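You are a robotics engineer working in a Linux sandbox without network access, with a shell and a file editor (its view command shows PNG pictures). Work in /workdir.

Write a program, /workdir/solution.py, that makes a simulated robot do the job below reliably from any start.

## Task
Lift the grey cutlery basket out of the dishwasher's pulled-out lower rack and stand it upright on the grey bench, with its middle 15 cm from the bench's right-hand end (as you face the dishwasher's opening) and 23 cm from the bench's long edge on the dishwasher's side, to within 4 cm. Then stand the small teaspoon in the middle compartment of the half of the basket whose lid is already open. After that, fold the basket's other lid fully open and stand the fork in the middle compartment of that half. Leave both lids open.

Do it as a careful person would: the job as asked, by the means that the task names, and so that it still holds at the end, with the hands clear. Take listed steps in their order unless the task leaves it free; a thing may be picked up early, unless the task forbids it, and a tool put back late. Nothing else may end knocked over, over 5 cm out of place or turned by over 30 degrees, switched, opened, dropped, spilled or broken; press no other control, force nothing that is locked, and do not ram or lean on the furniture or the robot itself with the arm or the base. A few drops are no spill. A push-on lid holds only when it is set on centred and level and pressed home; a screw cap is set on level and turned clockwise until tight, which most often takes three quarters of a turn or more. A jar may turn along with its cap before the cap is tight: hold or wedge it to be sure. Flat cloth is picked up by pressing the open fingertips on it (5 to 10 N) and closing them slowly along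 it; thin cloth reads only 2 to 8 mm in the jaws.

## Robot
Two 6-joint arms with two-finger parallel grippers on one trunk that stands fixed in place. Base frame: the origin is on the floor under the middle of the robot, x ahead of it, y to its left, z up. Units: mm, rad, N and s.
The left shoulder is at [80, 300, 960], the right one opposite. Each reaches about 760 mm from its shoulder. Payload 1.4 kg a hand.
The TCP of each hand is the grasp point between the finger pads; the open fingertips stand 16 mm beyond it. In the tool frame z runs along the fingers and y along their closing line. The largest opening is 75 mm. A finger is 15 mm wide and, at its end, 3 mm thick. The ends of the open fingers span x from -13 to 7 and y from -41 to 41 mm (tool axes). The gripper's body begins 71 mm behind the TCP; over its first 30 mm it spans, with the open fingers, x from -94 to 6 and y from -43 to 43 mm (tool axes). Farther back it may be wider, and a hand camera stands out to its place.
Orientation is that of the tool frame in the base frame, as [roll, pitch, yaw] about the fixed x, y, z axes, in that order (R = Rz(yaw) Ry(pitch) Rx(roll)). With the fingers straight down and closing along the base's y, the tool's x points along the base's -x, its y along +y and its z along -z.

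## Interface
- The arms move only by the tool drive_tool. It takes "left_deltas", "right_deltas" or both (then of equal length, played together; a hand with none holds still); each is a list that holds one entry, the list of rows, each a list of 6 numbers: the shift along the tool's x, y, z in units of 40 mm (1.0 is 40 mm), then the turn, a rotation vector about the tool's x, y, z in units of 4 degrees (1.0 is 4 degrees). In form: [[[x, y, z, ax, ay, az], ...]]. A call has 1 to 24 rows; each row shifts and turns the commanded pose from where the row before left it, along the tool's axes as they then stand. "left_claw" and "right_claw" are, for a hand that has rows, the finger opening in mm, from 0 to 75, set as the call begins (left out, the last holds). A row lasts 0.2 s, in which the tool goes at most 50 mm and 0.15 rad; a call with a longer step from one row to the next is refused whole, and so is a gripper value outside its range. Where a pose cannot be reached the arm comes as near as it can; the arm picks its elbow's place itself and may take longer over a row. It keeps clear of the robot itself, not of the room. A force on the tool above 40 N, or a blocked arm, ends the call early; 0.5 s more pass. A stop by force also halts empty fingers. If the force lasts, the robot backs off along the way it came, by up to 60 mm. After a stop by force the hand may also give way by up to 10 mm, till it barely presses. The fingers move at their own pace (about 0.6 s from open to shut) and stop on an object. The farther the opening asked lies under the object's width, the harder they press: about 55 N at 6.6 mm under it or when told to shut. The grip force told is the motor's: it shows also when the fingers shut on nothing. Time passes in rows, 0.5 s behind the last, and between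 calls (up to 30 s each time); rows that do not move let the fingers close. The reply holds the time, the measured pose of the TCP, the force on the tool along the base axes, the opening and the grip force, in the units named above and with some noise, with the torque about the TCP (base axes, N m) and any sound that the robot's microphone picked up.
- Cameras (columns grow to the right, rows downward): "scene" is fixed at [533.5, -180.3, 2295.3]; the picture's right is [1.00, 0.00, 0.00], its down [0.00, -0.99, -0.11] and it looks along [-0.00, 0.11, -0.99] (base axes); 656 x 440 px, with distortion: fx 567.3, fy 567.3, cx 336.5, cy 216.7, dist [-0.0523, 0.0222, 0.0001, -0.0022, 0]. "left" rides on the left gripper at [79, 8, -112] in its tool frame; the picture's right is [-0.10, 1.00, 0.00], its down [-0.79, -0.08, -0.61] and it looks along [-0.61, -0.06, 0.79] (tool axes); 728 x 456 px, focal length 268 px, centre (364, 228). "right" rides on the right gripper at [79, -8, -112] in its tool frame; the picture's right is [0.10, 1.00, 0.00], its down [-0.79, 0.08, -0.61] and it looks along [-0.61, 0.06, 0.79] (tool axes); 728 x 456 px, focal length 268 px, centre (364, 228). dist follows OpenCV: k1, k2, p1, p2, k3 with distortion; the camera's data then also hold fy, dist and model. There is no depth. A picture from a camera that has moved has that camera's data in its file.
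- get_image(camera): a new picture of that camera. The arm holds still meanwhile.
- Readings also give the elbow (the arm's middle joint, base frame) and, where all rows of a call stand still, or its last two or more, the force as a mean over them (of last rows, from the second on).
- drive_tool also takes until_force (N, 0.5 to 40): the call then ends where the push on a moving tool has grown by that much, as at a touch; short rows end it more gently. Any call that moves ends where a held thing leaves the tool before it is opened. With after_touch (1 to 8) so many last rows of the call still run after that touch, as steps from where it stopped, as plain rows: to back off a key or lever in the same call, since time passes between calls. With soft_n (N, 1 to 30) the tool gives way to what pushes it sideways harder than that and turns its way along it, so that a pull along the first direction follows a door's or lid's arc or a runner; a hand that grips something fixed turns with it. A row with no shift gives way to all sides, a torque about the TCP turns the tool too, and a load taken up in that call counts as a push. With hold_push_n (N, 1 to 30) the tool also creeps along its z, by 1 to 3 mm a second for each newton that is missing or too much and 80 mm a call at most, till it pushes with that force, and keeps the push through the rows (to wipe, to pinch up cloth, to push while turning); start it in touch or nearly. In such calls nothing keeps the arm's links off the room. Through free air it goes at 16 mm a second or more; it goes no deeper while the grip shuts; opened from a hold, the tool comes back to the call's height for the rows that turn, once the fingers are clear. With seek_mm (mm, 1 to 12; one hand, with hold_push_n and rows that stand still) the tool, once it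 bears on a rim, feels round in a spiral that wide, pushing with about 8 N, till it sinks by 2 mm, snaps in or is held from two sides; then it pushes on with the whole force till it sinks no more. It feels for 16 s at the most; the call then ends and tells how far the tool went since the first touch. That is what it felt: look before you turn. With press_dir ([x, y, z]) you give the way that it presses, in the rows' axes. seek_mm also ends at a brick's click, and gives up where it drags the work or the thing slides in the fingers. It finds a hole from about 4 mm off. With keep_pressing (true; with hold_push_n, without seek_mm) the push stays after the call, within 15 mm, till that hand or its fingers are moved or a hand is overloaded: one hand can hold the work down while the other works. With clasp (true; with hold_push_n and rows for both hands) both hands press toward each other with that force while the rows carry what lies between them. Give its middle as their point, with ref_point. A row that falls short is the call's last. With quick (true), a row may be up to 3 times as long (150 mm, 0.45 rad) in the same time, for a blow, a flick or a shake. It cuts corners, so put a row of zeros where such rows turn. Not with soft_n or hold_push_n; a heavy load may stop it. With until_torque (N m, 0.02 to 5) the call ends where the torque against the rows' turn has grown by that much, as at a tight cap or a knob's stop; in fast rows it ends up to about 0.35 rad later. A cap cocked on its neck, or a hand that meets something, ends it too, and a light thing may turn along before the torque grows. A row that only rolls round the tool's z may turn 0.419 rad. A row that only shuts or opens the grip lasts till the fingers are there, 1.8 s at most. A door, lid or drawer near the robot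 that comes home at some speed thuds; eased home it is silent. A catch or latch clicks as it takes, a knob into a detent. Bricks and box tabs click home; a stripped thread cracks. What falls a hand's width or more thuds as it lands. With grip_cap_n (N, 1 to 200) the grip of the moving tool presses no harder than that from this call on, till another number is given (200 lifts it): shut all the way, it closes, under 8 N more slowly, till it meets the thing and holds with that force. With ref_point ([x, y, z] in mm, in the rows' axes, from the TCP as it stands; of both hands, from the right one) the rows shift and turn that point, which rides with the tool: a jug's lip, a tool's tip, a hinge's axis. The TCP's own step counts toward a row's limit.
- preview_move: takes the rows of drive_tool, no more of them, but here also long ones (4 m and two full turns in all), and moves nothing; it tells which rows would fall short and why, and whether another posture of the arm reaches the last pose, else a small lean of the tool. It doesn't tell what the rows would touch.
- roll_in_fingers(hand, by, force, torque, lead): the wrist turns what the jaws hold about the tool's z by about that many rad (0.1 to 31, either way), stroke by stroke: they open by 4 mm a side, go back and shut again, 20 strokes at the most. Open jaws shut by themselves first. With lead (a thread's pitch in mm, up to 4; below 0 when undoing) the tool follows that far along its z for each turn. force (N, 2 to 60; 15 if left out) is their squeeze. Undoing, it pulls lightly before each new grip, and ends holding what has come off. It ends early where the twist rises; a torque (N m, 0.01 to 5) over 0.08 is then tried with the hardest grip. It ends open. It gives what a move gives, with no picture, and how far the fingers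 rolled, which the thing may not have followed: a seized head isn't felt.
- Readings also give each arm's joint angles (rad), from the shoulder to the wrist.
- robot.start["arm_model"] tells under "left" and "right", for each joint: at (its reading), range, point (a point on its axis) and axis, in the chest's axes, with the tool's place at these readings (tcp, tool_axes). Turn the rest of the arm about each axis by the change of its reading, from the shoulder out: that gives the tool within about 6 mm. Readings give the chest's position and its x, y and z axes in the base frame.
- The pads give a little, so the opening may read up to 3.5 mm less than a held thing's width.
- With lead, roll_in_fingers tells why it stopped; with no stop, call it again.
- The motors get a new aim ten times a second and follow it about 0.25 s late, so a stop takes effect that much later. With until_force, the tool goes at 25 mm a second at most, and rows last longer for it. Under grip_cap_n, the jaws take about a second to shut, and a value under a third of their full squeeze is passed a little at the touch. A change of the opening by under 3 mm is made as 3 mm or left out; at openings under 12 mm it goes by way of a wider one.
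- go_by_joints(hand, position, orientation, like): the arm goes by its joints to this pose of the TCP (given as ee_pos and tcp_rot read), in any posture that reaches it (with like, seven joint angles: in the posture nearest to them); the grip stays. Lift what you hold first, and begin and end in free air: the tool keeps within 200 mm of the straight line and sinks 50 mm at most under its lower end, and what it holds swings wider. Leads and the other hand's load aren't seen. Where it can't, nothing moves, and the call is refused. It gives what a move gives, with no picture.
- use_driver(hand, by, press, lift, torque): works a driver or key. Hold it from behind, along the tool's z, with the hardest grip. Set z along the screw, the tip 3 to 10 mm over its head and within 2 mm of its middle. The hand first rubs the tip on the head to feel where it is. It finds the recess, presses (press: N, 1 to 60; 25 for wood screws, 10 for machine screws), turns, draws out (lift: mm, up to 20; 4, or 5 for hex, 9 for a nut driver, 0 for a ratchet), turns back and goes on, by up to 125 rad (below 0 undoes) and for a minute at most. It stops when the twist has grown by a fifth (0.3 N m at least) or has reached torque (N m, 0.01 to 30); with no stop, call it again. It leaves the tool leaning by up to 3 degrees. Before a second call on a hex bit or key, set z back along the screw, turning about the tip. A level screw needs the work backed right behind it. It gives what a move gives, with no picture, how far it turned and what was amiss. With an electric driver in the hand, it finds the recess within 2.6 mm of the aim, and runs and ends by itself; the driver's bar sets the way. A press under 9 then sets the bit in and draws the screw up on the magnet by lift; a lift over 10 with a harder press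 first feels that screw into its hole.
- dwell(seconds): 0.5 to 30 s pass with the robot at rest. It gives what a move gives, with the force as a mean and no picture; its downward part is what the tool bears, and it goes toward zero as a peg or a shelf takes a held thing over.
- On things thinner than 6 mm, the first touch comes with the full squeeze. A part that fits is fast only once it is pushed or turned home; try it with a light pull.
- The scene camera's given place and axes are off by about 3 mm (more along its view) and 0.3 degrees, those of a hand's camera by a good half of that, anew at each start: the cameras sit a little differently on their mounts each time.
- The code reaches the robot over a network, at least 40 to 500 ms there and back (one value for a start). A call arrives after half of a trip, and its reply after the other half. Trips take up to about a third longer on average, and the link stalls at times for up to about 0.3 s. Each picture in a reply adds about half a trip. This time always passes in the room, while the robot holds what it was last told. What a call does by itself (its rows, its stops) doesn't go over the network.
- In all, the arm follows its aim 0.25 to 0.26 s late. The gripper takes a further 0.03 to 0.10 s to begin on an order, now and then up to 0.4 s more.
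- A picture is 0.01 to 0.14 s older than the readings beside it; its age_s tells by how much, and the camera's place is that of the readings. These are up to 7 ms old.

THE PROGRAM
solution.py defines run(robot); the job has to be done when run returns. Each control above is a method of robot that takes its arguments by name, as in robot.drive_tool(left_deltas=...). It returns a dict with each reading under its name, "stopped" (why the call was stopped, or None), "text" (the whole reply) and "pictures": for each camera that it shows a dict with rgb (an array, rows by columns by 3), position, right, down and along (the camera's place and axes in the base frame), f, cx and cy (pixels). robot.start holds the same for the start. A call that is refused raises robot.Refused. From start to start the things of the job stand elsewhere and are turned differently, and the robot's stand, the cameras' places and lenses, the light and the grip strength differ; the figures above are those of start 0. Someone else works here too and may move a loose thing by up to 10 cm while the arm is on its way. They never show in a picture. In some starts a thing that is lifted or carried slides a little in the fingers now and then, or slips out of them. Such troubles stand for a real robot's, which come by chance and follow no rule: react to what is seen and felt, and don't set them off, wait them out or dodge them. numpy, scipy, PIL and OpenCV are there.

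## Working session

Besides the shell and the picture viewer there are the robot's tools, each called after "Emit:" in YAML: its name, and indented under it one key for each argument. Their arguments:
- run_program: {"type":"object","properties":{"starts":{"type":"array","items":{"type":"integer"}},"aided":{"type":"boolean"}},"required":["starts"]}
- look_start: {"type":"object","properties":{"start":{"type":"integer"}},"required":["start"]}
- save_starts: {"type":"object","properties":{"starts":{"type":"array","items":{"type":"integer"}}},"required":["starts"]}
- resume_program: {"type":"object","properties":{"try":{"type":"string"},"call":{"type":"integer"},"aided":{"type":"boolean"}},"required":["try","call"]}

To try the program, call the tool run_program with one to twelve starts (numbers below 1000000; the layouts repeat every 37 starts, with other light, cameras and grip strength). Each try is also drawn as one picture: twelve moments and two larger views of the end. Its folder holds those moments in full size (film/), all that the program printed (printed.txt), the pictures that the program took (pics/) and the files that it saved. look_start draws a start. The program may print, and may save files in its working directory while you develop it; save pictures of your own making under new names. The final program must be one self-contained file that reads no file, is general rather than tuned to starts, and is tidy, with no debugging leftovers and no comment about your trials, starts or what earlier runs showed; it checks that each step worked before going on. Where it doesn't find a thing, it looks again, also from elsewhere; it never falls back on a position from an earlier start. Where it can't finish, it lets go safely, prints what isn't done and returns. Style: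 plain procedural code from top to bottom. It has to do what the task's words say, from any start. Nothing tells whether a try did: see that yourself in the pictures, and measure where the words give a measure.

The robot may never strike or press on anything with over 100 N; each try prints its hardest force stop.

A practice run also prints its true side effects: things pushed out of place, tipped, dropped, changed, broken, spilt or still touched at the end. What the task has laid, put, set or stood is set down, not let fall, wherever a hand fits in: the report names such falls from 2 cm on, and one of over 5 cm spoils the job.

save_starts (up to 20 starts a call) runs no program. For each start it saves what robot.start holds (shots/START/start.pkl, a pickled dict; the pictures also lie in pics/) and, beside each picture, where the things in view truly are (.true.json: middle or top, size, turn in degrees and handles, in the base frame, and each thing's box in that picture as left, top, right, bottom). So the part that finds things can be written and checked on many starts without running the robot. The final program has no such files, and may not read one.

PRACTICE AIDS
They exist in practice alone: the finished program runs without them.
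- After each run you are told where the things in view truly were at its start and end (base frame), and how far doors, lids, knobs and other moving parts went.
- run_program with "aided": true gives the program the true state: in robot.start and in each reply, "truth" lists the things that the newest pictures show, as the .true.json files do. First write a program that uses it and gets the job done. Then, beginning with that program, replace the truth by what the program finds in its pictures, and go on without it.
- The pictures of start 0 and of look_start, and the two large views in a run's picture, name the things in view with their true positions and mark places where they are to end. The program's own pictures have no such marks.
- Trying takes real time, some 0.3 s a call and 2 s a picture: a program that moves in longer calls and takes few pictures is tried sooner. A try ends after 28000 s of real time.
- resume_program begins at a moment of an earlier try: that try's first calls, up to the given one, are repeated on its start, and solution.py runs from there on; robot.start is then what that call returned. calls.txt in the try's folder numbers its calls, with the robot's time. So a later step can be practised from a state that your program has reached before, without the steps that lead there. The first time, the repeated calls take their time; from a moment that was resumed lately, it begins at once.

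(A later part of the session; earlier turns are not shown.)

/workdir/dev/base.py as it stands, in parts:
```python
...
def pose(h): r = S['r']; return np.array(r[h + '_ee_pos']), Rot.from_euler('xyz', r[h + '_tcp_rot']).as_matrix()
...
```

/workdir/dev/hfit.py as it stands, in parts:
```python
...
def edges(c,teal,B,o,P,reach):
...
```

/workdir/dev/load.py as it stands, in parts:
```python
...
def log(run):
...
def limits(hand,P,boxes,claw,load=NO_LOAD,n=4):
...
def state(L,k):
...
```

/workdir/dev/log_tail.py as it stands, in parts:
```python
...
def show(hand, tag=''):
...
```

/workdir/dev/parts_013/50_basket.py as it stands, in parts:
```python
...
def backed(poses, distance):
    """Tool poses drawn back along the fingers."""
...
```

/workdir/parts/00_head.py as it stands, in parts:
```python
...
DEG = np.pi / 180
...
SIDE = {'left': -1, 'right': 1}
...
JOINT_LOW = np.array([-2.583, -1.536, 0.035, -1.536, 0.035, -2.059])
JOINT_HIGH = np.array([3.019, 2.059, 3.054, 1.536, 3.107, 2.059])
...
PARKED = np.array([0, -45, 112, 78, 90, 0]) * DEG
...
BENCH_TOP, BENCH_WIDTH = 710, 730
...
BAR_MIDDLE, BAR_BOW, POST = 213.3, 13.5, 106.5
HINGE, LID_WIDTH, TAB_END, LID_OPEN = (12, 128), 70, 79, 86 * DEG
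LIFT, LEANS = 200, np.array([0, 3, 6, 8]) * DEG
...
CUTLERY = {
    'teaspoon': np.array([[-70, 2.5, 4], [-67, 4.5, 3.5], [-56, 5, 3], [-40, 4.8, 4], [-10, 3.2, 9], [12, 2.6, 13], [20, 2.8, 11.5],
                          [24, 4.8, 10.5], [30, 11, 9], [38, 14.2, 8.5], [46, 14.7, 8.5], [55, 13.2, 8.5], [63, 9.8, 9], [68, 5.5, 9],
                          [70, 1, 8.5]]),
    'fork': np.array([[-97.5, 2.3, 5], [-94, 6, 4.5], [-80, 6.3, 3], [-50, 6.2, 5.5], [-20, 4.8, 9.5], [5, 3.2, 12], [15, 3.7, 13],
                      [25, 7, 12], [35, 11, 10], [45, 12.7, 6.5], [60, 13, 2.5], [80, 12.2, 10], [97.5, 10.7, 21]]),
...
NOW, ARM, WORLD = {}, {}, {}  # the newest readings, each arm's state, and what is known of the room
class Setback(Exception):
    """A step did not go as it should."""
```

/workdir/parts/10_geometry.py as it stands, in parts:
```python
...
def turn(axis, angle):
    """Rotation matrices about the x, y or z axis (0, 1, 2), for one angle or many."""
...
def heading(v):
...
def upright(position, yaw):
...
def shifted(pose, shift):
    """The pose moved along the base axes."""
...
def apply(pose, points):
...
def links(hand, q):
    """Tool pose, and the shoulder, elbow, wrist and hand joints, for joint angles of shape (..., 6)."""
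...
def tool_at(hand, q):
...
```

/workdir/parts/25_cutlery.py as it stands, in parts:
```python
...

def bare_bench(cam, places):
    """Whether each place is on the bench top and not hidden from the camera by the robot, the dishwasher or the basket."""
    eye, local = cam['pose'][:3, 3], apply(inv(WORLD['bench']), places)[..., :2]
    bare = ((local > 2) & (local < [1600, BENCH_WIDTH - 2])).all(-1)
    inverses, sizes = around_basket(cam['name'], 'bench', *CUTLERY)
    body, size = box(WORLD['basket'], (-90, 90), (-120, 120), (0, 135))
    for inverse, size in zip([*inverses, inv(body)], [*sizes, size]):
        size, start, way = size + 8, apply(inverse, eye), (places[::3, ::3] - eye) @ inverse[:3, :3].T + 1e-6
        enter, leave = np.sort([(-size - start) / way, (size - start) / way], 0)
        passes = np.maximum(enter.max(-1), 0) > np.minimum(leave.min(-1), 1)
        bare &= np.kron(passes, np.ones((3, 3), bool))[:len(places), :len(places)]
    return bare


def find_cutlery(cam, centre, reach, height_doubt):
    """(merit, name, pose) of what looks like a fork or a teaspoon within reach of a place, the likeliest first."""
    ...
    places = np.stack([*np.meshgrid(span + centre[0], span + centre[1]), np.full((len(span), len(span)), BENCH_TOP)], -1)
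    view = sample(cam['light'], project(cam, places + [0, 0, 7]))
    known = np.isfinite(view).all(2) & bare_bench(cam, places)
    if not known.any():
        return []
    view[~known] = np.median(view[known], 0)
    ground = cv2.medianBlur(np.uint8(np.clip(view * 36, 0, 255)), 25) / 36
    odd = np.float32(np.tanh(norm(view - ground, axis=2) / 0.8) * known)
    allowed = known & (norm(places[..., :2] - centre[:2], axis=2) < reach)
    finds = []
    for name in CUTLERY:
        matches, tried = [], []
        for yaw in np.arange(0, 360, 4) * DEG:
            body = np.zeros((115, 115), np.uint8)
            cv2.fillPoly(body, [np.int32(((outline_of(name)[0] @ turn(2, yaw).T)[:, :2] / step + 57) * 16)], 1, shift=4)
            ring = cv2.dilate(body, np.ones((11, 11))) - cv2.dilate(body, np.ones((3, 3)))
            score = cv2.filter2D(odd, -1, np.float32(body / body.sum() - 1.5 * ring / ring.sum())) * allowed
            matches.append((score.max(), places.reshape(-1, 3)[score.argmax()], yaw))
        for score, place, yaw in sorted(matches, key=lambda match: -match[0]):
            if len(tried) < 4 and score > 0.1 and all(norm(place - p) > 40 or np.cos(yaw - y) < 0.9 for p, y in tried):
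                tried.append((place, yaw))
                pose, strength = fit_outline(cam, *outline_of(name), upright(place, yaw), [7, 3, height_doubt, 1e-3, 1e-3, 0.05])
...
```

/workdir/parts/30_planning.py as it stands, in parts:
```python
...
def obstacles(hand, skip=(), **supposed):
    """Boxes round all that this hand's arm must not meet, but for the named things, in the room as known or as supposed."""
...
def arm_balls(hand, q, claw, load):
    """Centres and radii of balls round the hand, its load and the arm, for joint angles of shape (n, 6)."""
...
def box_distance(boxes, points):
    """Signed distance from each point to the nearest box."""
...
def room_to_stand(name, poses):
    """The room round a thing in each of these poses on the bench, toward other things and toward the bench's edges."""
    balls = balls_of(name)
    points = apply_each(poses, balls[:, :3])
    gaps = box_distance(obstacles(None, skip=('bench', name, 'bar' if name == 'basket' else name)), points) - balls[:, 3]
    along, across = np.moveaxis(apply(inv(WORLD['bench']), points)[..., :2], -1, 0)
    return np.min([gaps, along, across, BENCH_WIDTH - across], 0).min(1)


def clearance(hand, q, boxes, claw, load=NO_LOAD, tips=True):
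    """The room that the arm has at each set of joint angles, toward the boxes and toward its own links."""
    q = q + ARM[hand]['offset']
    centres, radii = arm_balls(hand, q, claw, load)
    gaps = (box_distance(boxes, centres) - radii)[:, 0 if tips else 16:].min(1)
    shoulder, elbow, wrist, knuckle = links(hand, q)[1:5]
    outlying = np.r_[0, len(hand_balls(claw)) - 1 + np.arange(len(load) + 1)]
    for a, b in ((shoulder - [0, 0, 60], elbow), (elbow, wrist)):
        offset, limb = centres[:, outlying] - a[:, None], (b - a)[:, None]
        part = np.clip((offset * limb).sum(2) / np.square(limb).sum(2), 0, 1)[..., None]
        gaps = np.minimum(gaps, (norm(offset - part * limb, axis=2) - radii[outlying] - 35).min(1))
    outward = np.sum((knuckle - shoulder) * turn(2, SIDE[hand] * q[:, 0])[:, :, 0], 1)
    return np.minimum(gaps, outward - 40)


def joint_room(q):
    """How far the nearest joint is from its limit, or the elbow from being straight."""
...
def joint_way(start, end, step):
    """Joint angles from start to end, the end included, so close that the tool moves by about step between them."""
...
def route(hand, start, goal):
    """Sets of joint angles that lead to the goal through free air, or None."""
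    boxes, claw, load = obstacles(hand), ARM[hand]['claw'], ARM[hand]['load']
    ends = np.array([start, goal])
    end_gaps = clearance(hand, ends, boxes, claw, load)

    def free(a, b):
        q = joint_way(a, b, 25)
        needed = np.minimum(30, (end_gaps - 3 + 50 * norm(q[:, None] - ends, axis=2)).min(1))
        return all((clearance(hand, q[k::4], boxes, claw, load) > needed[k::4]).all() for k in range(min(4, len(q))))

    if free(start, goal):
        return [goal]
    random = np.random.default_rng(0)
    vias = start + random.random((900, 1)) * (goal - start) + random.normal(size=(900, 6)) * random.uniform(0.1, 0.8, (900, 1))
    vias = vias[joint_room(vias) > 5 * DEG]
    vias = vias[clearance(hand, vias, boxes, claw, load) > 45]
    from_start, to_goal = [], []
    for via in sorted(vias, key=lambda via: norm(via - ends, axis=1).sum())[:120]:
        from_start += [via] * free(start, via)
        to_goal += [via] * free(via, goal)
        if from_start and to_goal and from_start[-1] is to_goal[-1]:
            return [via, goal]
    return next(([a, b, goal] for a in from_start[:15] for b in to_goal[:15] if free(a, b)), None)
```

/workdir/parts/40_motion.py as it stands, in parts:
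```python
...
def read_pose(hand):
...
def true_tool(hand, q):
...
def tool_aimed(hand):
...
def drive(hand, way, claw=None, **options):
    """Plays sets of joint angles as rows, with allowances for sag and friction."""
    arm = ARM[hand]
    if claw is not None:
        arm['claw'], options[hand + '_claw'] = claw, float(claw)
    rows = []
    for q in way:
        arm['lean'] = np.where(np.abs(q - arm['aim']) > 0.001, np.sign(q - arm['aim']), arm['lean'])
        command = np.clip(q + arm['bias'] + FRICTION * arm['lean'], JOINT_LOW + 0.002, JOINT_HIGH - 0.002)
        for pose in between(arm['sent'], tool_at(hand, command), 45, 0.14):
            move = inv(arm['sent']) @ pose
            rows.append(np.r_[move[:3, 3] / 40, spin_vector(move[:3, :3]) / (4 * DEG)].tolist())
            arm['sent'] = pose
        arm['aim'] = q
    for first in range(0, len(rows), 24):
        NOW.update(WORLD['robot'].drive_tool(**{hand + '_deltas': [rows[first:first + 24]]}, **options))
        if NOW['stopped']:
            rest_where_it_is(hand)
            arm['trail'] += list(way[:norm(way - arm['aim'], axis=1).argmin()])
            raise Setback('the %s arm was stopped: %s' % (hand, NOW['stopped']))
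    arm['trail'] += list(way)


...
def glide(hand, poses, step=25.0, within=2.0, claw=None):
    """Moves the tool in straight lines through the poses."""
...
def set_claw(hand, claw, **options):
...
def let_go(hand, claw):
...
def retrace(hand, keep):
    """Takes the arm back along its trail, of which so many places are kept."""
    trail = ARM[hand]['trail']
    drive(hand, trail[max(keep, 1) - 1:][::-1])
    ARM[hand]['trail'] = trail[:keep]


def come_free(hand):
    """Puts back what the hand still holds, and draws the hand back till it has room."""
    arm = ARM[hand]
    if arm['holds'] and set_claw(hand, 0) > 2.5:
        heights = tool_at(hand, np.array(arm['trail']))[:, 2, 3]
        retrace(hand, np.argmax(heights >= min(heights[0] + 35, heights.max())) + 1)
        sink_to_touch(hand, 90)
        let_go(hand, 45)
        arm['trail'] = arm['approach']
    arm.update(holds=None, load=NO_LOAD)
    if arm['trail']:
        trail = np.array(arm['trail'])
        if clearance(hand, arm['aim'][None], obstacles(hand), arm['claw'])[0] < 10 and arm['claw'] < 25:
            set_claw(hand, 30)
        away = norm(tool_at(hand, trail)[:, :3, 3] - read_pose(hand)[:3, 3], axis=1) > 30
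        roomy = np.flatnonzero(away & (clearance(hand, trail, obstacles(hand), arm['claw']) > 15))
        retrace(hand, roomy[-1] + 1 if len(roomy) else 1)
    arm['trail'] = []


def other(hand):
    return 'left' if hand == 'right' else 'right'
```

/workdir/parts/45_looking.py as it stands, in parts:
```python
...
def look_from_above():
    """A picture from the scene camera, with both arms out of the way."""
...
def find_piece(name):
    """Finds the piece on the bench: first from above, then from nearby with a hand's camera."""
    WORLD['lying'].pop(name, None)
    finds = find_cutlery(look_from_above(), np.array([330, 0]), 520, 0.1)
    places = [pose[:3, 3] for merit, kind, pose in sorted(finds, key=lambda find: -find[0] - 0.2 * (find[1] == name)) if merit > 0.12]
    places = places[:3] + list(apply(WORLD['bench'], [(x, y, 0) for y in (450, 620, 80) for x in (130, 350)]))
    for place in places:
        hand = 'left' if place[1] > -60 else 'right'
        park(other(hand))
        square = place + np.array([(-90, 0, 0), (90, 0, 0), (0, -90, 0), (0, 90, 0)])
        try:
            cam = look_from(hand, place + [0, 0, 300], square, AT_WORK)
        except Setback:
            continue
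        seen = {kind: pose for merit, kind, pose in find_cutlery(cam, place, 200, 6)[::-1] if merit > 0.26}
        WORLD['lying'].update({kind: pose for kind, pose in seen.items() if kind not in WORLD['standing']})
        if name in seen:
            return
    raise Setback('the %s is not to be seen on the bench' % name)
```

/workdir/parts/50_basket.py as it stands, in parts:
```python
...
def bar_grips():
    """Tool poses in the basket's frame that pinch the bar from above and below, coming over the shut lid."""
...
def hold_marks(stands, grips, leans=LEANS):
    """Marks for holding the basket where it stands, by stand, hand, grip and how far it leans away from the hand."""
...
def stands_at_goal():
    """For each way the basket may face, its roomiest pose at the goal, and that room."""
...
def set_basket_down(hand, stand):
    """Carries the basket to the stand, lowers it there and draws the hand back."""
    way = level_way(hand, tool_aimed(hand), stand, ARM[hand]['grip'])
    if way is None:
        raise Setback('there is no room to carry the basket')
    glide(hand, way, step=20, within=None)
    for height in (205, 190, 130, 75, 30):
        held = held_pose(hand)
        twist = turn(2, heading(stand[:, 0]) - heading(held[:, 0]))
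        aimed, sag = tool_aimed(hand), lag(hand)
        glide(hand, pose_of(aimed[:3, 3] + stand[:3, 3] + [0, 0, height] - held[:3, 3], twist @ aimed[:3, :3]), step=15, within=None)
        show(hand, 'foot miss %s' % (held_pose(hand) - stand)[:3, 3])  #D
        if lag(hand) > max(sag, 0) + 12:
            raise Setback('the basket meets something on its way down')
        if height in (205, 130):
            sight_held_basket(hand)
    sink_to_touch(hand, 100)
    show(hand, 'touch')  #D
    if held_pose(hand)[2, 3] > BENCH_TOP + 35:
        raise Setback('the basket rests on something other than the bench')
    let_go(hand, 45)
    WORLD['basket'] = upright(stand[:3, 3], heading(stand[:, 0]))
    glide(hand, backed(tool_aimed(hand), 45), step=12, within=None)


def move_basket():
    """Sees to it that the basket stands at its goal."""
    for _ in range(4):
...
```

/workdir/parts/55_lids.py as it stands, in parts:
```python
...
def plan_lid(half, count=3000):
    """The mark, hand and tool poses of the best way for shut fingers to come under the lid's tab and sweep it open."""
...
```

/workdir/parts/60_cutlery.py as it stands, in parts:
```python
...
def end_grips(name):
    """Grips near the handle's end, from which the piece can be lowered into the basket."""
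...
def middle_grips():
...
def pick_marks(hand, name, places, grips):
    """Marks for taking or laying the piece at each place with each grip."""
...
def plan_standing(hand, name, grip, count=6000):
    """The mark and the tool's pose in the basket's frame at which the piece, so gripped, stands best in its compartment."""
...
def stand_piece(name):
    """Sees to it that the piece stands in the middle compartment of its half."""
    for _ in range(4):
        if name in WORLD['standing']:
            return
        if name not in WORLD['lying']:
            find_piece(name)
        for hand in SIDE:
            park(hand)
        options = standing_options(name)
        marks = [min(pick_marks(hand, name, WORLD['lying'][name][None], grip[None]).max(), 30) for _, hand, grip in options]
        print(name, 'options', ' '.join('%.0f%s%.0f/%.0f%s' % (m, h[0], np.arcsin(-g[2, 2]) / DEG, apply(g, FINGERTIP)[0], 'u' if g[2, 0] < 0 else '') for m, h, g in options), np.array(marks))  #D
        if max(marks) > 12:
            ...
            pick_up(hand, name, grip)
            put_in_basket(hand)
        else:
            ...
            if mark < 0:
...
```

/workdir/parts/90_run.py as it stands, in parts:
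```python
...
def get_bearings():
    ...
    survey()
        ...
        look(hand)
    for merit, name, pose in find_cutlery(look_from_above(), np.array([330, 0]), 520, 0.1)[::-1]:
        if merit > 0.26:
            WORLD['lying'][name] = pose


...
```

Emit:
run_program:
  starts: [21,5]
  aided: true

```text
start 21: the program ran to its end; ended at 66 s after 42 calls; force stops 0; side effects: none; picture: runs/014_start21/film.png
truly, at the start (base frame, mm): cutlery basket middle [696.0, -236.0, 946.0], turned 165.0 degrees; loading bench top [1000.0, 85.0, 710.0], turned -180.0 degrees; teaspoon middle [476.0, 231.0, 717.0], turned -117.0 degrees; right basket lid middle [649.0, -224.0, 965.0], turned to -0.0 degrees (shut 0.0, open 86.0); fork middle [309.0, 191.0, 721.0], turned 81.0 degrees; basket middle right well top [659.0, -226.0, 840.0], turned 165.0 degrees; steel dishwasher lower rack middle [710.0, -292.0, 880.0], slid to 525.0 (shut 0.0, open 525.0); left basket lid middle [710.0, -240.0, 1001.0], turned to 86.0 degrees (shut 0.0, open 86.0); steel dishwasher door middle [717.0, -266.0, 764.0], turned to 90.0 degrees (shut 0.0, open 90.0)
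truly, at the end (base frame, mm): cutlery basket middle [343.0, -33.0, 819.0], turned 135.0 degrees; loading bench top [1000.0, 85.0, 710.0], turned -180.0 degrees; teaspoon middle [476.0, 231.0, 717.0], turned -117.0 degrees; basket middle left well top [370.0, -61.0, 713.0], turned 135.0 degrees; right basket lid middle [309.0, 2.0, 838.0], turned to -0.0 degrees (shut 0.0, open 86.0); fork middle [309.0, 191.0, 721.0], turned 81.0 degrees; basket middle right well top [316.0, -5.0, 713.0], turned 135.0 degrees; left basket lid middle [353.0, -43.0, 874.0], turned to 86.0 degrees (shut 0.0, open 86.0); steel dishwasher tablet cover middle [753.0, -22.0, 814.0], slid to 66.0 (shut 0.0, open 66.0)
truly, parts that move: right basket lid turns from 0 (shut) to 86 (open) degrees: -0 at the start, -0 to -0 on the way, -0 at the end; steel dishwasher lower rack slides from 0 (shut) to 525 (open) mm: 525 at the start, 525 to 525 on the way, 525 at the end; left basket lid turns from 0 (shut) to 86 (open) degrees: 86 at the start, 85.8 to 86 on the way, 86 at the end; steel dishwasher door turns from 0 (shut) to 90 (open) degrees: 90 at the start, 90 to 90 on the way, 90 at the end; steel dishwasher tablet cover slides from 0 (shut) to 66 (open) mm: 66 at the start, 66 to 66 on the way, 66 at the end; steel dishwasher cover release key slides from 0 (shut) to 2 (open) mm: -0 at the start, -0 to -0 on the way, -0 at the end
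stand [324.  -26.3 710. ] 135.20000000000002 worth 10.689178466796875 13.983145752524337 18.026328546716755 14
carry right [-40.3 -40.3   0. ] -1.0 6.0 [324.  -26.3 710. ] 135.20000000000002 18.026328546716755
18 lifted r t 37.3 p [ 692.5 -237.3 1223.4] err [  5.8   1.4 -35.6] [-0.5  5.6 -0.4] F [-7.0, 0.3, -6.9] open 13.2
21 foot miss [  0.4  -0.4 208.7] r t 46.0 p [ 333.2  -34.2 1132. ] err [ -0.4   0.6 -10.1] [-2.2  1.1 -0.1] F [-0.6, 2.5, 0.2] open 13.2
held miss [  4.4 -16.5  -0. ] 0.5942795180710996
23 foot miss [ -0.7  -0.9 188.8] r t 47.1 p [ 328.7  -16.4 1112. ] err [ -0.1   1.5 -11.4] [-2.7  1.3  0.6] F [-1.7, -4.1, -3.5] open 13.2
24 foot miss [  1.6   1.8 131.5] r t 48.5 p [ 329.   -16.4 1054.8] err [-0.5  0.6 -9.7] [-2.   0.8  0.4] F [-0.9, 0.1, 0.3] open 13.2
held miss [ 0.8 -1.6  0. ] 0.06479072236878042
26 foot miss [-0.3 -0.7 76.2] r t 50.0 p [326.2 -17.8 999.6] err [-0.9 -0.6 -8.5] [-1.9  0.8  0.3] F [-0.5, 0.8, 0.4] open 13.2
27 foot miss [-0.9 -0.  29.7] r t 51.4 p [325.2 -17.1 953.1] err [-2.2 -0.6 -8.8] [-1.9  0.6  0.3] F [0.4, 1.1, 0.2] open 13.2
39 touch r t 60.9 p [324.6 -16.9 920.6] err [-2.8 -0.4  6.8] [-1.8 -0.6 -0.5] F [-1.6, -2.0, 7.6] open 13.2
Setback: the right arm finds no free way
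Setback: the right arm finds no free way
Setback: the right arm finds no free way
Setback: the right arm finds no free way
Setback: the right arm finds no free way
Setback: the right arm finds no free way
Setback: the right arm finds no free way
Setback: the right arm finds no free way
Setback: the right arm finds no free way
Setback: the right arm finds no free way
Setback: the right arm finds no free way
Setback: the right arm finds no free way
Not done: stand the basket on the bench; see that the first lid is open; stand the teaspoon in the basket; see that the basket is still in its place; open the second lid; stand the fork in the basket; check the result

start 5: the program ran to its end; ended at 71 s after 42 calls; force stops 0; side effects: none; picture: runs/014_start5/film.png
truly, at the start (base frame, mm): cutlery basket middle [696.0, -286.0, 946.0], turned 165.0 degrees; loading bench top [1000.0, 35.0, 710.0], turned -180.0 degrees; teaspoon middle [509.0, 199.0, 717.0], turned 136.0 degrees; right basket lid middle [649.0, -274.0, 965.0], turned to -0.0 degrees (shut 0.0, open 86.0); fork middle [321.0, 310.0, 721.0], turned -20.0 degrees; steel dishwasher lower rack middle [710.0, -342.0, 880.0], slid to 525.0 (shut 0.0, open 525.0); left basket lid middle [710.0, -290.0, 1001.0], turned to 86.0 degrees (shut 0.0, open 86.0); steel dishwasher door middle [717.0, -316.0, 764.0], turned to 90.0 degrees (shut 0.0, open 90.0)
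truly, at the end (base frame, mm): cutlery basket middle [348.0, -67.0, 819.0], turned -104.0 degrees; loading bench top [1000.0, 35.0, 710.0], turned -180.0 degrees; teaspoon middle [509.0, 199.0, 717.0], turned 136.0 degrees; basket middle left well top [358.0, -29.0, 713.0], turned -104.0 degrees; right basket lid middle [337.0, -114.0, 838.0], turned to -0.0 degrees (shut 0.0, open 86.0); fork middle [321.0, 310.0, 721.0], turned -20.0 degrees; basket middle right well top [339.0, -105.0, 713.0], turned -104.0 degrees; left basket lid middle [353.0, -46.0, 873.0], turned to 75.4 degrees (shut 0.0, open 86.0); steel dishwasher tablet cover middle [753.0, -72.0, 814.0], slid to 66.0 (shut 0.0, open 66.0)
truly, parts that move: right basket lid turns from 0 (shut) to 86 (open) degrees: -0 at the start, -0 to -0 on the way, -0 at the end; steel dishwasher lower rack slides from 0 (shut) to 525 (open) mm: 525 at the start, 525 to 525 on the way, 525 at the end; left basket lid turns from 0 (shut) to 86 (open) degrees: 86 at the start, 75.4 to 86 on the way, 75.4 at the end; steel dishwasher door turns from 0 (shut) to 90 (open) degrees: 90 at the start, 90 to 90 on the way, 90 at the end; steel dishwasher tablet cover slides from 0 (shut) to 66 (open) mm: 66 at the start, 66 to 66 on the way, 66 at the end; steel dishwasher cover release key slides from 0 (shut) to 2 (open) mm: -0 at the start, -0 to -0 on the way, -0 at the end
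stand [332.1 -68.1 710. ] -105.0 worth 25.217681884765625 25.217681884765625 23.716814692820414 6
carry right [-57.   0.   0.] 1.0 6.0 [332.1 -68.1 710. ] -105.0 23.716814692820414
20 lifted r t 39.0 p [ 694.2 -285.5 1215.9] err [  4.4   1.  -34.9] [-0.3  5.7  0.1] F [-8.0, -1.1, -7.3] open 13.2
23 foot miss [ -0.4   0.7 206.6] r t 49.5 p [ 343.4  -51.9 1129.3] err [  2.4   0.1 -11.2] [-1.2  2.3 -0.6] F [1.4, -2.0, -0.6] open 13.2
held miss [-3.5  6.2 -0. ] 1.457746060300293
25 foot miss [ -2.6  -0.6 189.5] r t 51.1 p [ 347.2  -58.9 1112. ] err [  2.3  -0.  -11.9] [-1.4  3.  -0.6] F [-0.6, 0.7, -0.2] open 13.2
26 foot miss [ -0.7   0.1 131.7] r t 52.6 p [ 349.   -58.7 1054.2] err [  1.6  -0.3 -10.2] [-1.3  2.9 -0.6] F [1.4, 0.6, 0.1] open 13.2
held miss [-0.9  1.1 -0. ] 0.009353145846190666
28 foot miss [-1.1  0.1 73.6] r t 54.6 p [349.6 -59.8 996.1] err [  0.5  -0.3 -11.6] [-1.3  2.9 -0.8] F [0.1, 1.0, 0.5] open 13.2
29 foot miss [-0.7  0.4 30.4] r t 55.9 p [349.5 -59.4 953. ] err [ -0.6   0.3 -11.1] [-1.3  2.8 -0.9] F [-3.1, -0.1, 1.6] open 13.2
39 touch r t 65.2 p [350.9 -60.  930.6] err [ 0.8 -0.3  6.5] [0.7 0.3 0.2] F [-1.2, -0.2, 6.9] open 13.2
Setback: the right arm finds no free way
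Setback: the right arm finds no free way
Setback: the right arm finds no free way
Setback: the right arm finds no free way
Setback: the right arm finds no free way
Setback: the right arm finds no free way
Setback: the right arm finds no free way
Setback: the right arm finds no free way
Setback: the right arm finds no free way
Setback: the right arm finds no free way
Setback: the right arm finds no free way
Setback: the right arm finds no free way
Not done: stand the basket on the bench; see that the first lid is open; stand the teaspoon in the basket; see that the basket is still in its place; open the second lid; stand the fork in the basket; check the result
```

```bash
cd /workdir; cat > dev/t39.py <<'P'
from load import *
for r in ('14:21','14:5'):
    st,L=log(r);state(L,len(L)-1);NOW.update(L[-1]['reply']);h='right'
    print([ (e['n'],e['where'][2:-1]) for e in L[-3:]])
    for e in L[-3:]:
        q=e['arm'][h]['aim'];P=true_tool(h,q);print(P[:3,3],q/DEG,clearance(h,q[None],obstacles(h),45),limits(h,P,obstacles(h),45))
    print(clearance(h,PARKED[None],obstacles(h),45),route(h,L[-1]['arm'][h]['aim'],PARKED))
P
export OMP_NUM_THREADS=1 OPENBLAS_NUM_THREADS=1;python3 dev/t39.py
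```

```text
[(40, ['set_basket_down', 'let_go', 'set_claw']), (41, ['set_basket_down', 'glide']), (42, ['come_free', 'retrace'])]
[327.4 -16.5 913.9] [ 72.6  31.2 138.8 -70.4 162.  -72.3] [2.4] 2 hand[ 5. 24. 14.  2.]~box[ 70. 198.   6.] | 3 hand[  87.    0. -114.   22.]~box[20. 13. 79.] | 6 hand[  5. -24.  14.   2.]~box[20. 90. 14.] | 14 hand[  87.    0. -114.   22.]~box[20. 55. 20.] joints 16
[282.5 -16.1 917.2] [ 80.   27.  140.4 -57.7 169.  -62. ] [13.4] 13 hand[  5. -24.  14.   2.]~box[20. 90. 14.] | 24 limb2~box[  80.   80. 1144.] | 30 hand[  5. -24.   5.   2.]~box[20. 55. 20.] | 31 hand[  4.  45. -55.   2.]~box[ 70. 198.   6.] joints 9
[327.4 -16.5 913.9] [ 72.6  31.2 138.8 -70.4 162.  -72.3] [2.4] 2 hand[ 5. 24. 14.  2.]~box[ 70. 198.   6.] | 3 hand[  87.    0. -114.   22.]~box[20. 13. 79.] | 6 hand[  5. -24.  14.   2.]~box[20. 90. 14.] | 14 hand[  87.    0. -114.   22.]~box[20. 55. 20.] joints 16
[22.] None
[(40, ['set_basket_down', 'let_go', 'set_claw']), (41, ['set_basket_down', 'glide']), (42, ['come_free', 'retrace'])]
[350.1 -59.7 924.1] [ 13.4  27.6 146.9 -71.6  28.9  75.4] [-5.] -5 hand[-15. -24.   5.   2.]~box[ 70. 198.   6.] | 3 hand[-35. -24. -15.   2.]~box[20. 55. 20.] | 7 hand[  5. -24.   5.   2.]~box[ 9. 40.  6.] | 11 hand[  5. -24. -25.   2.]~box[20. 90. 14.] joints 16
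[ 337.7 -102.7  928.8] [  5.3  22.9 151.2 -67.2  21.   71. ] [14.] 14 hand[  5. -24.  14.   2.]~box[20. 90. 14.] | 23 hand[ -8. -24.  14.   2.]~box[20. 55. 20.] | 31 hand[  5. -24.  14.   2.]~box[ 70. 198.   6.] | 31 hand[  5. -24.  14.   2.]~box[ 9. 40.  6.] joints 19
[350.1 -59.7 924.1] [ 13.4  27.6 146.9 -71.6  28.9  75.4] [-5.] -5 hand[-15. -24.   5.   2.]~box[ 70. 198.   6.] | 3 hand[-35. -24. -15.   2.]~box[20. 55. 20.] | 7 hand[  5. -24.   5.   2.]~box[ 9. 40.  6.] | 11 hand[  5. -24. -25.   2.]~box[20. 90. 14.] joints 16
[17.1] None
```

```bash
cd /workdir; cat > dev/t39.py <<'P'
from load import *
for r in ('14:21','14:5'):
    st,L=log(r);state(L,len(L)-1);NOW.update(L[-1]['reply']);h='right'
    print(ARM[h]['offset']/DEG,limits(h,true_tool(h,PARKED),obstacles(h),45))
    a=L[-2]['arm'][h]['aim']
    for q in joint_way(a,PARKED,60): print(q/DEG,clearance(h,q[None],obstacles(h),45),limits(h,true_tool(h,q),obstacles(h),45,n=2))
    print(route(h,a,PARKED))
P
export OMP_NUM_THREADS=1 OPENBLAS_NUM_THREADS=1;python3 dev/t39.py
```

```text
[ 0.2  3.2 -3.7  5.2  0.7  0.3] 95 limb4~box[96. 96. 69.] | 162 limb4~box[242. 864.  63.] | 163 hand[-91. -45. -55.   2.]~box[ 610.  622. 1650.] | 211 limb3~box[  80.   80. 1144.] joints 10
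[ 77.5  24.7 139.5 -53.4 166.5 -60.1] [14.7] 15 hand[  5. -24.  14.   2.]~box[20. 90. 14.] | 25 hand[ 5. 24. 14.  2.]~box[ 70. 198.   6.] joints 12
[ 75.   22.5 138.6 -49.2 164.  -58.1] [9.1] 9 hand[ 5. 24.  5.  2.]~box[20. 90. 14.] | 14 hand[ 5. 24. 14.  2.]~box[ 70. 198.   6.] joints 14
[ 72.5  20.2 137.7 -45.  161.6 -56.2] [1.7] 2 hand[ 5. 24. -5.  2.]~box[20. 90. 14.] | 2 hand[ 5. 24. 14.  2.]~box[ 9. 40.  6.] joints 16
[ 70.   18.  136.8 -40.7 159.1 -54.3] [-6.3] -6 hand[  5.  24. -15.   2.]~box[20. 90. 14.] | -3 hand[ 5. 24.  5.  2.]~box[ 9. 40.  6.] joints 19
[ 67.5  15.7 135.9 -36.5 156.6 -52.3] [-7.3] -7 hand[-25.  30.  -5.   2.]~box[20. 90. 14.] | -0 hand[ 5. 30. -5.  2.]~box[ 9. 40.  6.] joints 21
[ 65.   13.5 135.1 -32.2 154.2 -50.4] [-8.1] -8 hand[  5.  42. -45.   2.]~box[20. 90. 14.] | 5 hand[  5.  36. -25.   2.]~box[ 9. 40.  6.] joints 24
[ 62.5  11.2 134.2 -28.  151.7 -48.5] [-1.1] -1 hand[  4.  45. -55.   2.]~box[20. 90. 14.] | 11 hand[  5.  42. -45.   2.]~box[ 9. 40.  6.] joints 26
[ 60.    9.  133.3 -23.8 149.2 -46.5] [7.2] 7 hand[  4.  45. -55.   2.]~box[20. 90. 14.] | 19 hand[  4.  45. -55.   2.]~box[ 9. 40.  6.] joints 29
[ 57.5   6.7 132.4 -19.5 146.8 -44.6] [20.] 20 hand[  4.  45. -55.   2.]~box[20. 90. 14.] | 28 hand[  4.  45. -55.   2.]~box[ 9. 40.  6.] joints 31
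[ 55.    4.5 131.5 -15.3 144.3 -42.6] [32.9] 33 hand[-20.  45. -55.   2.]~box[20. 90. 14.] | 40 hand[ -6.  34. -73.  12.]~box[20. 55. 20.] joints 34
[ 52.5   2.2 130.6 -11.  141.8 -40.7] [46.3] 46 hand[-20.  45. -55.   2.]~box[20. 90. 14.] | 51 hand[ -6.  34. -73.  12.]~box[20. 55. 20.] joints 36
[ 50.   -0.  129.7  -6.8 139.4 -38.8] [60.1] 60 hand[ -6.  34. -73.  12.]~box[20. 90. 14.] | 63 hand[ -6.  34. -73.  12.]~box[20. 55. 20.] joints 39
[ 47.5  -2.3 128.8  -2.6 136.9 -36.8] [64.2] 64 hand[  5. -24.  14.   2.]~box[520. 508. 130.] | 74 hand[ -6.  34. -73.  12.]~box[20. 90. 14.] joints 41
[ 45.   -4.5 128.    1.7 134.4 -34.9] [63.8] 64 hand[  5. -24.  14.   2.]~box[520. 508. 130.] | 87 hand[ -6.  34. -73.  12.]~box[20. 90. 14.] joints 44
[ 42.5  -6.8 127.1   5.9 132.  -32.9] [63.9] 64 hand[-8. 24. 14.  2.]~box[520. 508. 130.] | 101 hand[ -6.  34. -73.  12.]~box[20. 90. 14.] joints 46
[ 40.   -9.  126.2  10.2 129.5 -31. ] [64.4] 64 hand[ 5. 24. 14.  2.]~box[520. 508. 130.] | 114 hand[-20.  45. -55.   2.]~box[20. 90. 14.] joints 49
[ 37.5 -11.3 125.3  14.4 127.  -29.1] [66.7] 67 hand[ 5. 24. 14.  2.]~box[520. 508. 130.] | 125 hand[  4.  45. -55.   2.]~box[20. 55. 20.] joints 50
[ 35.  -13.5 124.4  18.6 124.5 -27.1] [70.9] 71 hand[ 5. 24. 14.  2.]~box[520. 508. 130.] | 125 limb4~box[96. 96. 69.] joints 51
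[ 32.5 -15.8 123.5  22.9 122.1 -25.2] [76.8] 77 hand[ 5. 24. 14.  2.]~box[520. 508. 130.] | 124 limb4~box[96. 96. 69.] joints 51
[ 30.  -18.  122.6  27.1 119.6 -23.3] [83.9] 84 hand[-8. 24. 14.  2.]~box[520. 508. 130.] | 123 limb4~box[96. 96. 69.] joints 52
[ 27.5 -20.3 121.8  31.4 117.1 -21.3] [92.1] 92 hand[  5. -24.  14.   2.]~box[520. 508. 130.] | 121 limb4~box[96. 96. 69.] joints 53
[ 25.  -22.5 120.9  35.6 114.7 -19.4] [99.9] 100 hand[  5. -24.  14.   2.]~box[520. 508. 130.] | 120 limb4~box[96. 96. 69.] joints 52
[ 22.5 -24.8 120.   39.8 112.2 -17.4] [109.] 109 hand[  5. -24.  14.   2.]~box[520. 508. 130.] | 118 limb4~box[96. 96. 69.] joints 48
[ 20.  -27.  119.1  44.1 109.7 -15.5] [107.2] 116 limb4~box[96. 96. 69.] | 119 hand[  5. -24.  14.   2.]~box[520. 508. 130.] joints 44
[ 17.5 -29.3 118.2  48.3 107.3 -13.6] [104.2] 114 limb4~box[96. 96. 69.] | 131 hand[ -8. -24.  14.   2.]~box[520. 508. 130.] joints 40
[ 15.  -31.5 117.3  52.6 104.8 -11.6] [100.] 111 limb4~box[96. 96. 69.] | 143 hand[ -8. -24.  14.   2.]~box[520. 508. 130.] joints 35
[ 12.5 -33.8 116.4  56.8 102.3  -9.7] [93.8] 109 limb4~box[96. 96. 69.] | 157 hand[  5. -24.  14.   2.]~box[ 610.  622. 1650.] joints 31
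[ 10.  -36.  115.5  61.   99.9  -7.8] [85.4] 106 limb4~box[96. 96. 69.] | 157 hand[-70. -45. -55.   2.]~box[ 610.  622. 1650.] joints 27
[  7.5 -38.3 114.7  65.3  97.4  -5.8] [72.3] 103 limb4~box[96. 96. 69.] | 153 hand[-91. -45. -55.   2.]~box[ 610.  622. 1650.] joints 23
[  5.  -40.5 113.8  69.5  94.9  -3.9] [55.9] 100 limb4~box[96. 96. 69.] | 152 hand[-91. -45. -55.   2.]~box[ 610.  622. 1650.] joints 18
[  2.5 -42.8 112.9  73.8  92.5  -1.9] [39.2] 98 limb4~box[96. 96. 69.] | 155 hand[-91. -45. -55.   2.]~box[ 610.  622. 1650.] joints 14
[  0. -45. 112.  78.  90.   0.] [22.] 95 limb4~box[96. 96. 69.] | 162 limb4~box[242. 864.  63.] joints 10
None
[ 0.1 -0.6  0.7 -1.   1.2  4.1] 90 limb4~box[96. 96. 69.] | 156 limb4~box[242. 864.  63.] | 194 hand[-91. -45. -55.   2.]~box[ 610.  622. 1650.] | 214 limb3~box[  80.   80. 1144.] joints 10
[  5.1  20.1 149.6 -61.1  23.9  68. ] [9.8] 10 hand[  5. -24.  14.   2.]~box[20. 90. 14.] | 10 hand[ -8. -24.  14.   2.]~box[20. 55. 20.] joints 22
[  4.9  17.2 147.9 -55.1  26.7  65.1] [7.] 7 hand[  5. -24.  14.   2.]~box[20. 90. 14.] | 8 hand[ -8. -24.  14.   2.]~box[20. 55. 20.] joints 25
[  4.7  14.4 146.3 -49.   29.6  62.1] [7.2] 7 hand[  5. -24.  14.   2.]~box[20. 55. 20.] | 9 hand[  5. -24.  14.   2.]~box[20. 90. 14.] joints 28
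[  4.4  11.6 144.7 -43.   32.5  59.2] [9.3] 9 hand[  5. -24.  14.   2.]~box[20. 55. 20.] | 20 hand[  5. -24.  14.   2.]~box[20. 90. 14.] joints 30
[  4.2   8.7 143.  -36.9  35.4  56.2] [12.7] 13 hand[  5. -24.  14.   2.]~box[20. 55. 20.] | 24 hand[ -8. -24.  14.   2.]~box[20. 13. 79.] joints 32
[  4.    5.9 141.4 -30.9  38.2  53.2] [18.8] 19 hand[  5. -24.  14.   2.]~box[20. 55. 20.] | 19 hand[-91. -45. -55.   2.]~box[520. 508. 130.] joints 34
[  3.8   3.1 139.8 -24.8  41.1  50.3] [15.5] 15 hand[-91. -45. -55.   2.]~box[520. 508. 130.] | 27 hand[  5. -24.  14.   2.]~box[20. 55. 20.] joints 35
[  3.5   0.3 138.1 -18.8  44.   47.3] [19.] 19 hand[-91. -45. -55.   2.]~box[520. 508. 130.] | 36 hand[  5. -24.  14.   2.]~box[20. 55. 20.] joints 37
[  3.3  -2.6 136.5 -12.7  46.9  44.4] [29.6] 30 hand[-91. -45. -55.   2.]~box[520. 508. 130.] | 47 hand[  5. -24.  14.   2.]~box[20. 55. 20.] joints 38
[  3.1  -5.4 134.9  -6.7  49.7  41.4] [42.2] 42 hand[-72. -42. -45.   2.]~box[520. 508. 130.] | 59 hand[  5. -24.  14.   2.]~box[20. 55. 20.] joints 40
[  2.9  -8.2 133.2  -0.6  52.6  38.4] [53.6] 54 hand[-57. -39. -35.   2.]~box[520. 508. 130.] | 72 hand[  5. -24.  14.   2.]~box[20. 55. 20.] joints 42
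[  2.7 -11.1 131.6   5.4  55.5  35.5] [62.8] 63 hand[-35. -33. -15.   2.]~box[520. 508. 130.] | 86 hand[  5. -24.  14.   2.]~box[20. 55. 20.] joints 43
[  2.4 -13.9 130.   11.5  58.4  32.5] [70.6] 71 hand[ -8. -24.  14.   2.]~box[520. 508. 130.] | 100 hand[  5. -24.  14.   2.]~box[20. 55. 20.] joints 45
[  2.2 -16.7 128.3  17.5  61.2  29.6] [78.6] 79 hand[ -8. -24.  14.   2.]~box[520. 508. 130.] | 115 hand[ 5. 24. 14.  2.]~box[20. 55. 20.] joints 47
[  2.  -19.5 126.7  23.6  64.1  26.6] [88.7] 89 hand[ -8. -24.  14.   2.]~box[520. 508. 130.] | 119 limb4~box[96. 96. 69.] joints 48
[  1.8 -22.4 125.1  29.6  67.   23.7] [100.7] 101 hand[ -8. -24.  14.   2.]~box[520. 508. 130.] | 117 limb4~box[96. 96. 69.] joints 50
[  1.6 -25.2 123.4  35.7  69.9  20.7] [113.8] 114 limb4~box[96. 96. 69.] | 114 hand[ -8. -24.  14.   2.]~box[520. 508. 130.] joints 52
[  1.3 -28.  121.8  41.7  72.7  17.7] [110.9] 111 limb4~box[96. 96. 69.] | 129 hand[ -8. -24.  14.   2.]~box[520. 508. 130.] joints 46
[  1.1 -30.9 120.2  47.8  75.6  14.8] [107.6] 108 limb4~box[96. 96. 69.] | 146 hand[ -8. -24.  14.   2.]~box[520. 508. 130.] joints 40
[  0.9 -33.7 118.5  53.8  78.5  11.8] [99.8] 104 limb4~box[96. 96. 69.] | 164 hand[ -8. -24.  14.   2.]~box[520. 508. 130.] joints 34
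[  0.7 -36.5 116.9  59.9  81.4   8.9] [80.6] 101 limb4~box[96. 96. 69.] | 169 limb4~box[242. 864.  63.] joints 28
[  0.4 -39.3 115.3  65.9  84.2   5.9] [60.4] 97 limb4~box[96. 96. 69.] | 165 limb4~box[242. 864.  63.] joints 22
[  0.2 -42.2 113.6  72.   87.1   3. ] [39.2] 94 limb4~box[96. 96. 69.] | 161 limb4~box[242. 864.  63.] joints 16
[  0. -45. 112.  78.  90.   0.] [17.1] 90 limb4~box[96. 96. 69.] | 156 limb4~box[242. 864.  63.] joints 10
None
```

```bash
cd /workdir; python3 - <<'P'
s=open('parts/30_planning.py').read()
a=s.index("    if free(start, goal):\n        return [goal]")
s=s[:a]+'''    def straightened(way):
        if len(way) < 3:
            return way[1:]
        skip = next(k for k in range(len(way) - 1, 0, -1) if k == 1 or free(way[0], way[k]))
        return [way[skip]] + straightened(way[skip:])

    if free(start, goal):
        return [goal]
    random, trees = np.random.default_rng(len(ARM[hand]['trail'])), ([[start]], [[goal]])
    for k in range(800):
        own, opposite = trees[k % 2], trees[1 - k % 2]
        way = own[-1 if random.random() < 0.5 else random.integers(len(own))]
        vias = np.clip(way[-1] + random.normal(size=(16, 6)) * random.uniform(0.05, 0.35), JOINT_LOW + 3 * DEG, JOINT_HIGH - 3 * DEG)
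        worth = np.minimum(clearance(hand, vias, boxes, claw, load), 70) - 30 * norm(vias - opposite[0][0], axis=1)
        via = vias[np.argmax(worth - 1000 * (joint_room(vias) < 0))]
        if free(way[-1], via):
            own.append(way + [via])
            for onward in (opposite[0], min(opposite, key=lambda other_way: norm(other_way[-1] - via))):
                if free(via, onward[-1]):
                    return straightened((own[-1] + onward[::-1])[::1 - 2 * (k % 2)])
    return None
'''
s=s.replace('''    q = q + ARM[hand]['offset']
    centres, radii = arm_balls(hand, q, claw, load)
    gaps = (box_distance(boxes, centres) - radii)[:, 0 if tips else 16:].min(1)
    shoulder, elbow, wrist, knuckle = links(hand, q)[1:5]
''','''    centres, radii = arm_balls(hand, q + ARM[hand]['offset'], claw, load)
    gaps = (box_distance(boxes, centres) - radii)[:, 0 if tips else 16:].min(1)
    shoulder, elbow, wrist = links(hand, q + ARM[hand]['offset'])[1:4]
''')
s=s.replace('''    outward = np.sum((knuckle - shoulder) * turn(2, SIDE[hand] * q[:, 0])[:, :, 0], 1)
    return np.minimum(gaps, outward - 40)
''','''    outward = np.sum((links(hand, q)[4] - shoulder) * turn(2, SIDE[hand] * q[:, 0])[:, :, 0], 1)
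    return np.minimum(gaps, outward - 10)
''')
open('parts/30_planning.py','w').write(s)

s=open('parts/40_motion.py').read()
a=s.index("    if arm['trail']:\n        trail = np.array(arm['trail'])");b=s.index("def other(hand)")
s=s[:a]+'''    if arm['trail']:
        trail = np.array(arm['trail'] + [arm['aim']])
        gaps = clearance(hand, trail, obstacles(hand), max(arm['claw'], 28))
        if gaps[-1] < 10 and arm['claw'] < 28:
            set_claw(hand, 28)
        away = norm(tool_at(hand, trail)[:, :3, 3] - read_pose(hand)[:3, 3], axis=1) >= 30 * bool(stopped)
        roomy = np.flatnonzero(away & (gaps > 12))
        retrace(hand, roomy[-1] + 1 if len(roomy) else gaps.argmax() + 1)
    arm['trail'] = []


'''+s[b:]
s=s.replace('''    arm = ARM[hand]
    if arm['holds'] and set_claw''','''    arm, stopped = ARM[hand], NOW.get('stopped')
    if arm['holds'] and set_claw''')
s=s.replace('''    drive(hand, trail[max(keep, 1) - 1:][::-1])
    ARM[hand]['trail'] = trail[:keep]
''','''    if keep < len(trail):
        drive(hand, trail[keep - 1:][::-1])
        ARM[hand]['trail'] = trail[:keep]
''')
open('parts/40_motion.py','w').write(s)

s=open('parts/50_basket.py').read()
s=s.replace('''    let_go(hand, 45)
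    WORLD['basket'] = upright(stand[:3, 3], heading(stand[:, 0]))
''','''    WORLD['basket'] = upright(stand[:3, 3], heading(stand[:, 0]))
    glide(hand, shifted(tool_aimed(hand), (WORLD['basket'] - stand)[:3] @ [81, 0, BAR_MIDDLE, 1]), step=4, within=None)
    show(hand, 'righted')  #D
    let_go(hand, 36)
    show(hand, 'let go')  #D
''')
s=s.replace("    glide(hand, backed(tool_aimed(hand), 45), step=12, within=None)\n","    glide(hand, backed(tool_aimed(hand), 45), step=12, within=None)\n")
open('parts/50_basket.py','w').write(s)
P
cat > dev/t39.py <<'P'
from load import *
for r in ('14:21','14:5'):
    st,L=log(r);state(L,len(L)-1);NOW.update(L[-1]['reply']);h='right'
    for a in (L[-2]['arm'][h]['aim'],L[-3]['arm'][h]['aim']):
      for k in range(4):
        ARM[h]['trail']=[0]*k
        t0=time.time();w=route(h,a,PARKED);print(round(time.time()-t0,2),None if w is None else (len(w),norm(np.diff([a]+w,axis=0),axis=1).sum()/norm(a-PARKED)))
print(clearance(h,PARKED[None],obstacles(h),45))
P
export OMP_NUM_THREADS=1 OPENBLAS_NUM_THREADS=1;python3 dev/t39.py
```

```text
0.01 (2, np.float64(1.1036585433197497))
0.05 (2, np.float64(1.135857654835075))
0.13 (3, np.float64(1.135799408621419))
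0.08 (3, np.float64(1.1791825564530205))
0.13 (3, np.float64(1.078411735239834))
0.04 (3, np.float64(1.1669438468305766))
0.03 (2, np.float64(1.0791213236980963))
0.04 (3, np.float64(1.0887413152686007))
0.04 (2, np.float64(1.098077878954684))
0.06 (3, np.float64(1.217310400016007))
0.03 (2, np.float64(1.1231881641917))
0.04 (3, np.float64(1.094248460438028))
0.25 (3, np.float64(1.2379893794781989))
0.15 (3, np.float64(1.1863605936945016))
0.62 (3, np.float64(1.208172311517995))
0.14 (3, np.float64(1.1313260111695134))
[47.8]
```

```bash
cd /workdir; cat > dev/t40.py <<'P'
from load import *
st,L=log(sys.argv[1]);k=[i for i,e in enumerate(L) if 'take_basket' in e['where']][0];state(L,k)
for h in SIDE: ARM[h]['aim']=PARKED
print({n:(p[:2,3],heading(p[:,0])/DEG) for n,p in WORLD['lying'].items()},ARM['right']['offset']/DEG,ARM['left']['offset']/DEG)
grips = bar_grips();stands, room = stands_at_goal()
here, there = hold_marks(WORLD['basket'][None], grips, LEANS[:1]), hold_marks(stands, grips)
direct = np.minimum(here, there).max((1, 2, 3));real=dict(WORLD)
for j in np.flatnonzero((direct>0)&(room>0)):
    WORLD.update(real);WORLD['basket']=stands[j]
    m=[plan_lid(1)[0]]+[max(pick_marks(hand, name, pose[None], middle_grips()).max() for hand in SIDE) for name, pose in WORLD['lying'].items()]
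    WORLD['lids'] = {1: LID_OPEN, -1: LID_OPEN}
    m+=[2.5*plan_standing(hand, name, end_grips(name)[0], 2000)[0] for name in CUTLERY for hand in SIDE ]
    print(round(heading(stands[j][:,0])/DEG%360),stands[j][:2,3],'room %.0f direct %.0f'%(room[j],direct[j]),np.array(m))
P
export OMP_NUM_THREADS=1 OPENBLAS_NUM_THREADS=1;python3 dev/t40.py 14:21
```

```text
{'fork': (array([ 277.8, -276.8]), np.float64(177.2455390717412))} [ 0.   2.8 -3.3  4.7  0.6  0.1] [ 0.  -4.4  5.4 -7.5 -0.8 -1.7]
115 [320.  -22.3] room 9 direct 0 [ 31.4  10.7 -18.3  29.5  29.7  30.4]
125 [324.  -22.3] room 9 direct 17 [ 24.4  10.7 -17.8  29.5  29.7  30.4]
135 [324.  -26.3] room 14 direct 18 [ 17.9  10.7 -17.8  22.9  30.5  30.4]
145 [328.  -34.3] room 22 direct 20 [ -0.7  10.7 -17.8  22.9  30.5  30.4]
155 [328.  -42.3] room 34 direct 21 [ -3.3  10.7 -10.2  17.7  30.5  30.4]
165 [328.  -54.3] room 45 direct 22 [-2.7 10.7 -3.6 13.3 30.5 30.4]
175 [324.  -46.3] room 37 direct 23 [-1.3 10.7  9.1 13.3 27.9 30.4]
185 [316.  -46.3] room 30 direct 24 [-4.8 10.7 15.2  5.9 27.9 30.4]
195 [312.  -42.3] room 23 direct 23 [-6.4 10.7 16.   2.8 27.9 30.4]
205 [312.  -34.3] room 17 direct 21 [-3.1 10.7 19.1 -1.  22.9 30.4]
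215 [316.  -26.3] room 12 direct 10 [-7.6 10.7 20.1 -7.6 22.9 30.4]
225 [320.  -22.3] room 9 direct 10 [ -3.   10.7  20.7 -18.3  22.9  28.2]
235 [324.  -22.3] room 10 direct 20 [ 23.3  10.7  21.8 -17.1  22.9  29.7]
245 [324.  -26.3] room 14 direct 22 [28.8 10.7 26.1 -5.2 22.9 29.7]
255 [328.  -34.3] room 22 direct 23 [36.4 10.7 26.1  1.  22.9 29.7]
265 [316.  -38.3] room 21 direct 24 [29.8 10.7 26.1  9.2 24.4 29.7]
275 [312.  -34.3] room 17 direct 23 [17.1 10.7 29.5  8.  24.4 29.7]
285 [316.  -26.3] room 12 direct 22 [21.6 10.7 29.5 12.6 24.4 27.3]
295 [320.  -22.3] room 9 direct 13 [10.6 10.7 29.5 12.6 24.4 27.3]
```

```bash
cd /workdir; python3 - <<'P'
s=open('parts/25_cutlery.py').read()
s=s.replace('''def bare_bench(cam, places):
    """Whether each place is on the bench top and not hidden from the camera by the robot, the dishwasher or the basket."""
    eye, local = cam['pose'][:3, 3], apply(inv(WORLD['bench']), places)[..., :2]
    bare = ((local > 2) & (local < [1600, BENCH_WIDTH - 2])).all(-1)
''','''def within_bench(places):
    """How far each place is inside the bench's edges."""
    along, across = np.moveaxis(apply(inv(WORLD['bench']), places)[..., :2], -1, 0)
    return np.min([along, across, BENCH_WIDTH - across], 0)


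def bare_bench(cam, places):
    """Whether each place is on the bench top and not hidden from the camera by the robot, the dishwasher or the basket."""
    eye, bare = cam['pose'][:3, 3], within_bench(places) > 2
''')
s=s.replace("    allowed = known & (norm(places[..., :2] - centre[:2], axis=2) < reach)\n","    allowed = known & (norm(places[..., :2] - centre[:2], axis=2) < reach) & (within_bench(places) > 20)\n")
open('parts/25_cutlery.py','w').write(s)
s=open('parts/30_planning.py').read()
s=s.replace('''    along, across = np.moveaxis(apply(inv(WORLD['bench']), points)[..., :2], -1, 0)
    return np.min([gaps, along, across, BENCH_WIDTH - across], 0).min(1)
''','''    return np.minimum(gaps, within_bench(points)).min(1)
''')
open('parts/30_planning.py','w').write(s)
s=open('parts/90_run.py').read()
s=s.replace('''    for merit, name, pose in find_cutlery(look_from_above(), np.array([330, 0]), 520, 0.1)[::-1]:
        if merit > 0.26:
            WORLD['lying'][name] = pose
''','''    for name in CUTLERY:
        if name not in WORLD['lying']:
            find_piece(name)
''')
open('parts/90_run.py','w').write(s)
s=open('parts/45_looking.py').read()
s=s.replace('''    """Finds the piece on the bench: first from above, then from nearby with a hand's camera."""
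    WORLD['lying'].pop(name, None)
''','''    """Looks for the piece on the bench, first from above, then from nearby with a hand's camera; tells whether it is there."""
''')
s=s.replace('''        if name in seen:
            return
    raise Setback('the %s is not to be seen on the bench' % name)
''','''        print('find', name, place, {kind: pose[:2, 3] for kind, pose in seen.items()})  #D
        if name in seen:
            return True
    return False
''')
open('parts/45_looking.py','w').write(s)
s=open('parts/60_cutlery.py').read()
s=s.replace('''        if name not in WORLD['lying']:
            find_piece(name)
''','''        if name not in WORLD['lying'] and not find_piece(name):
            raise Setback('the %s is not to be seen on the bench' % name)
''')
open('parts/60_cutlery.py','w').write(s)
P
dev/mk.sh
```

```text
(no output)
```

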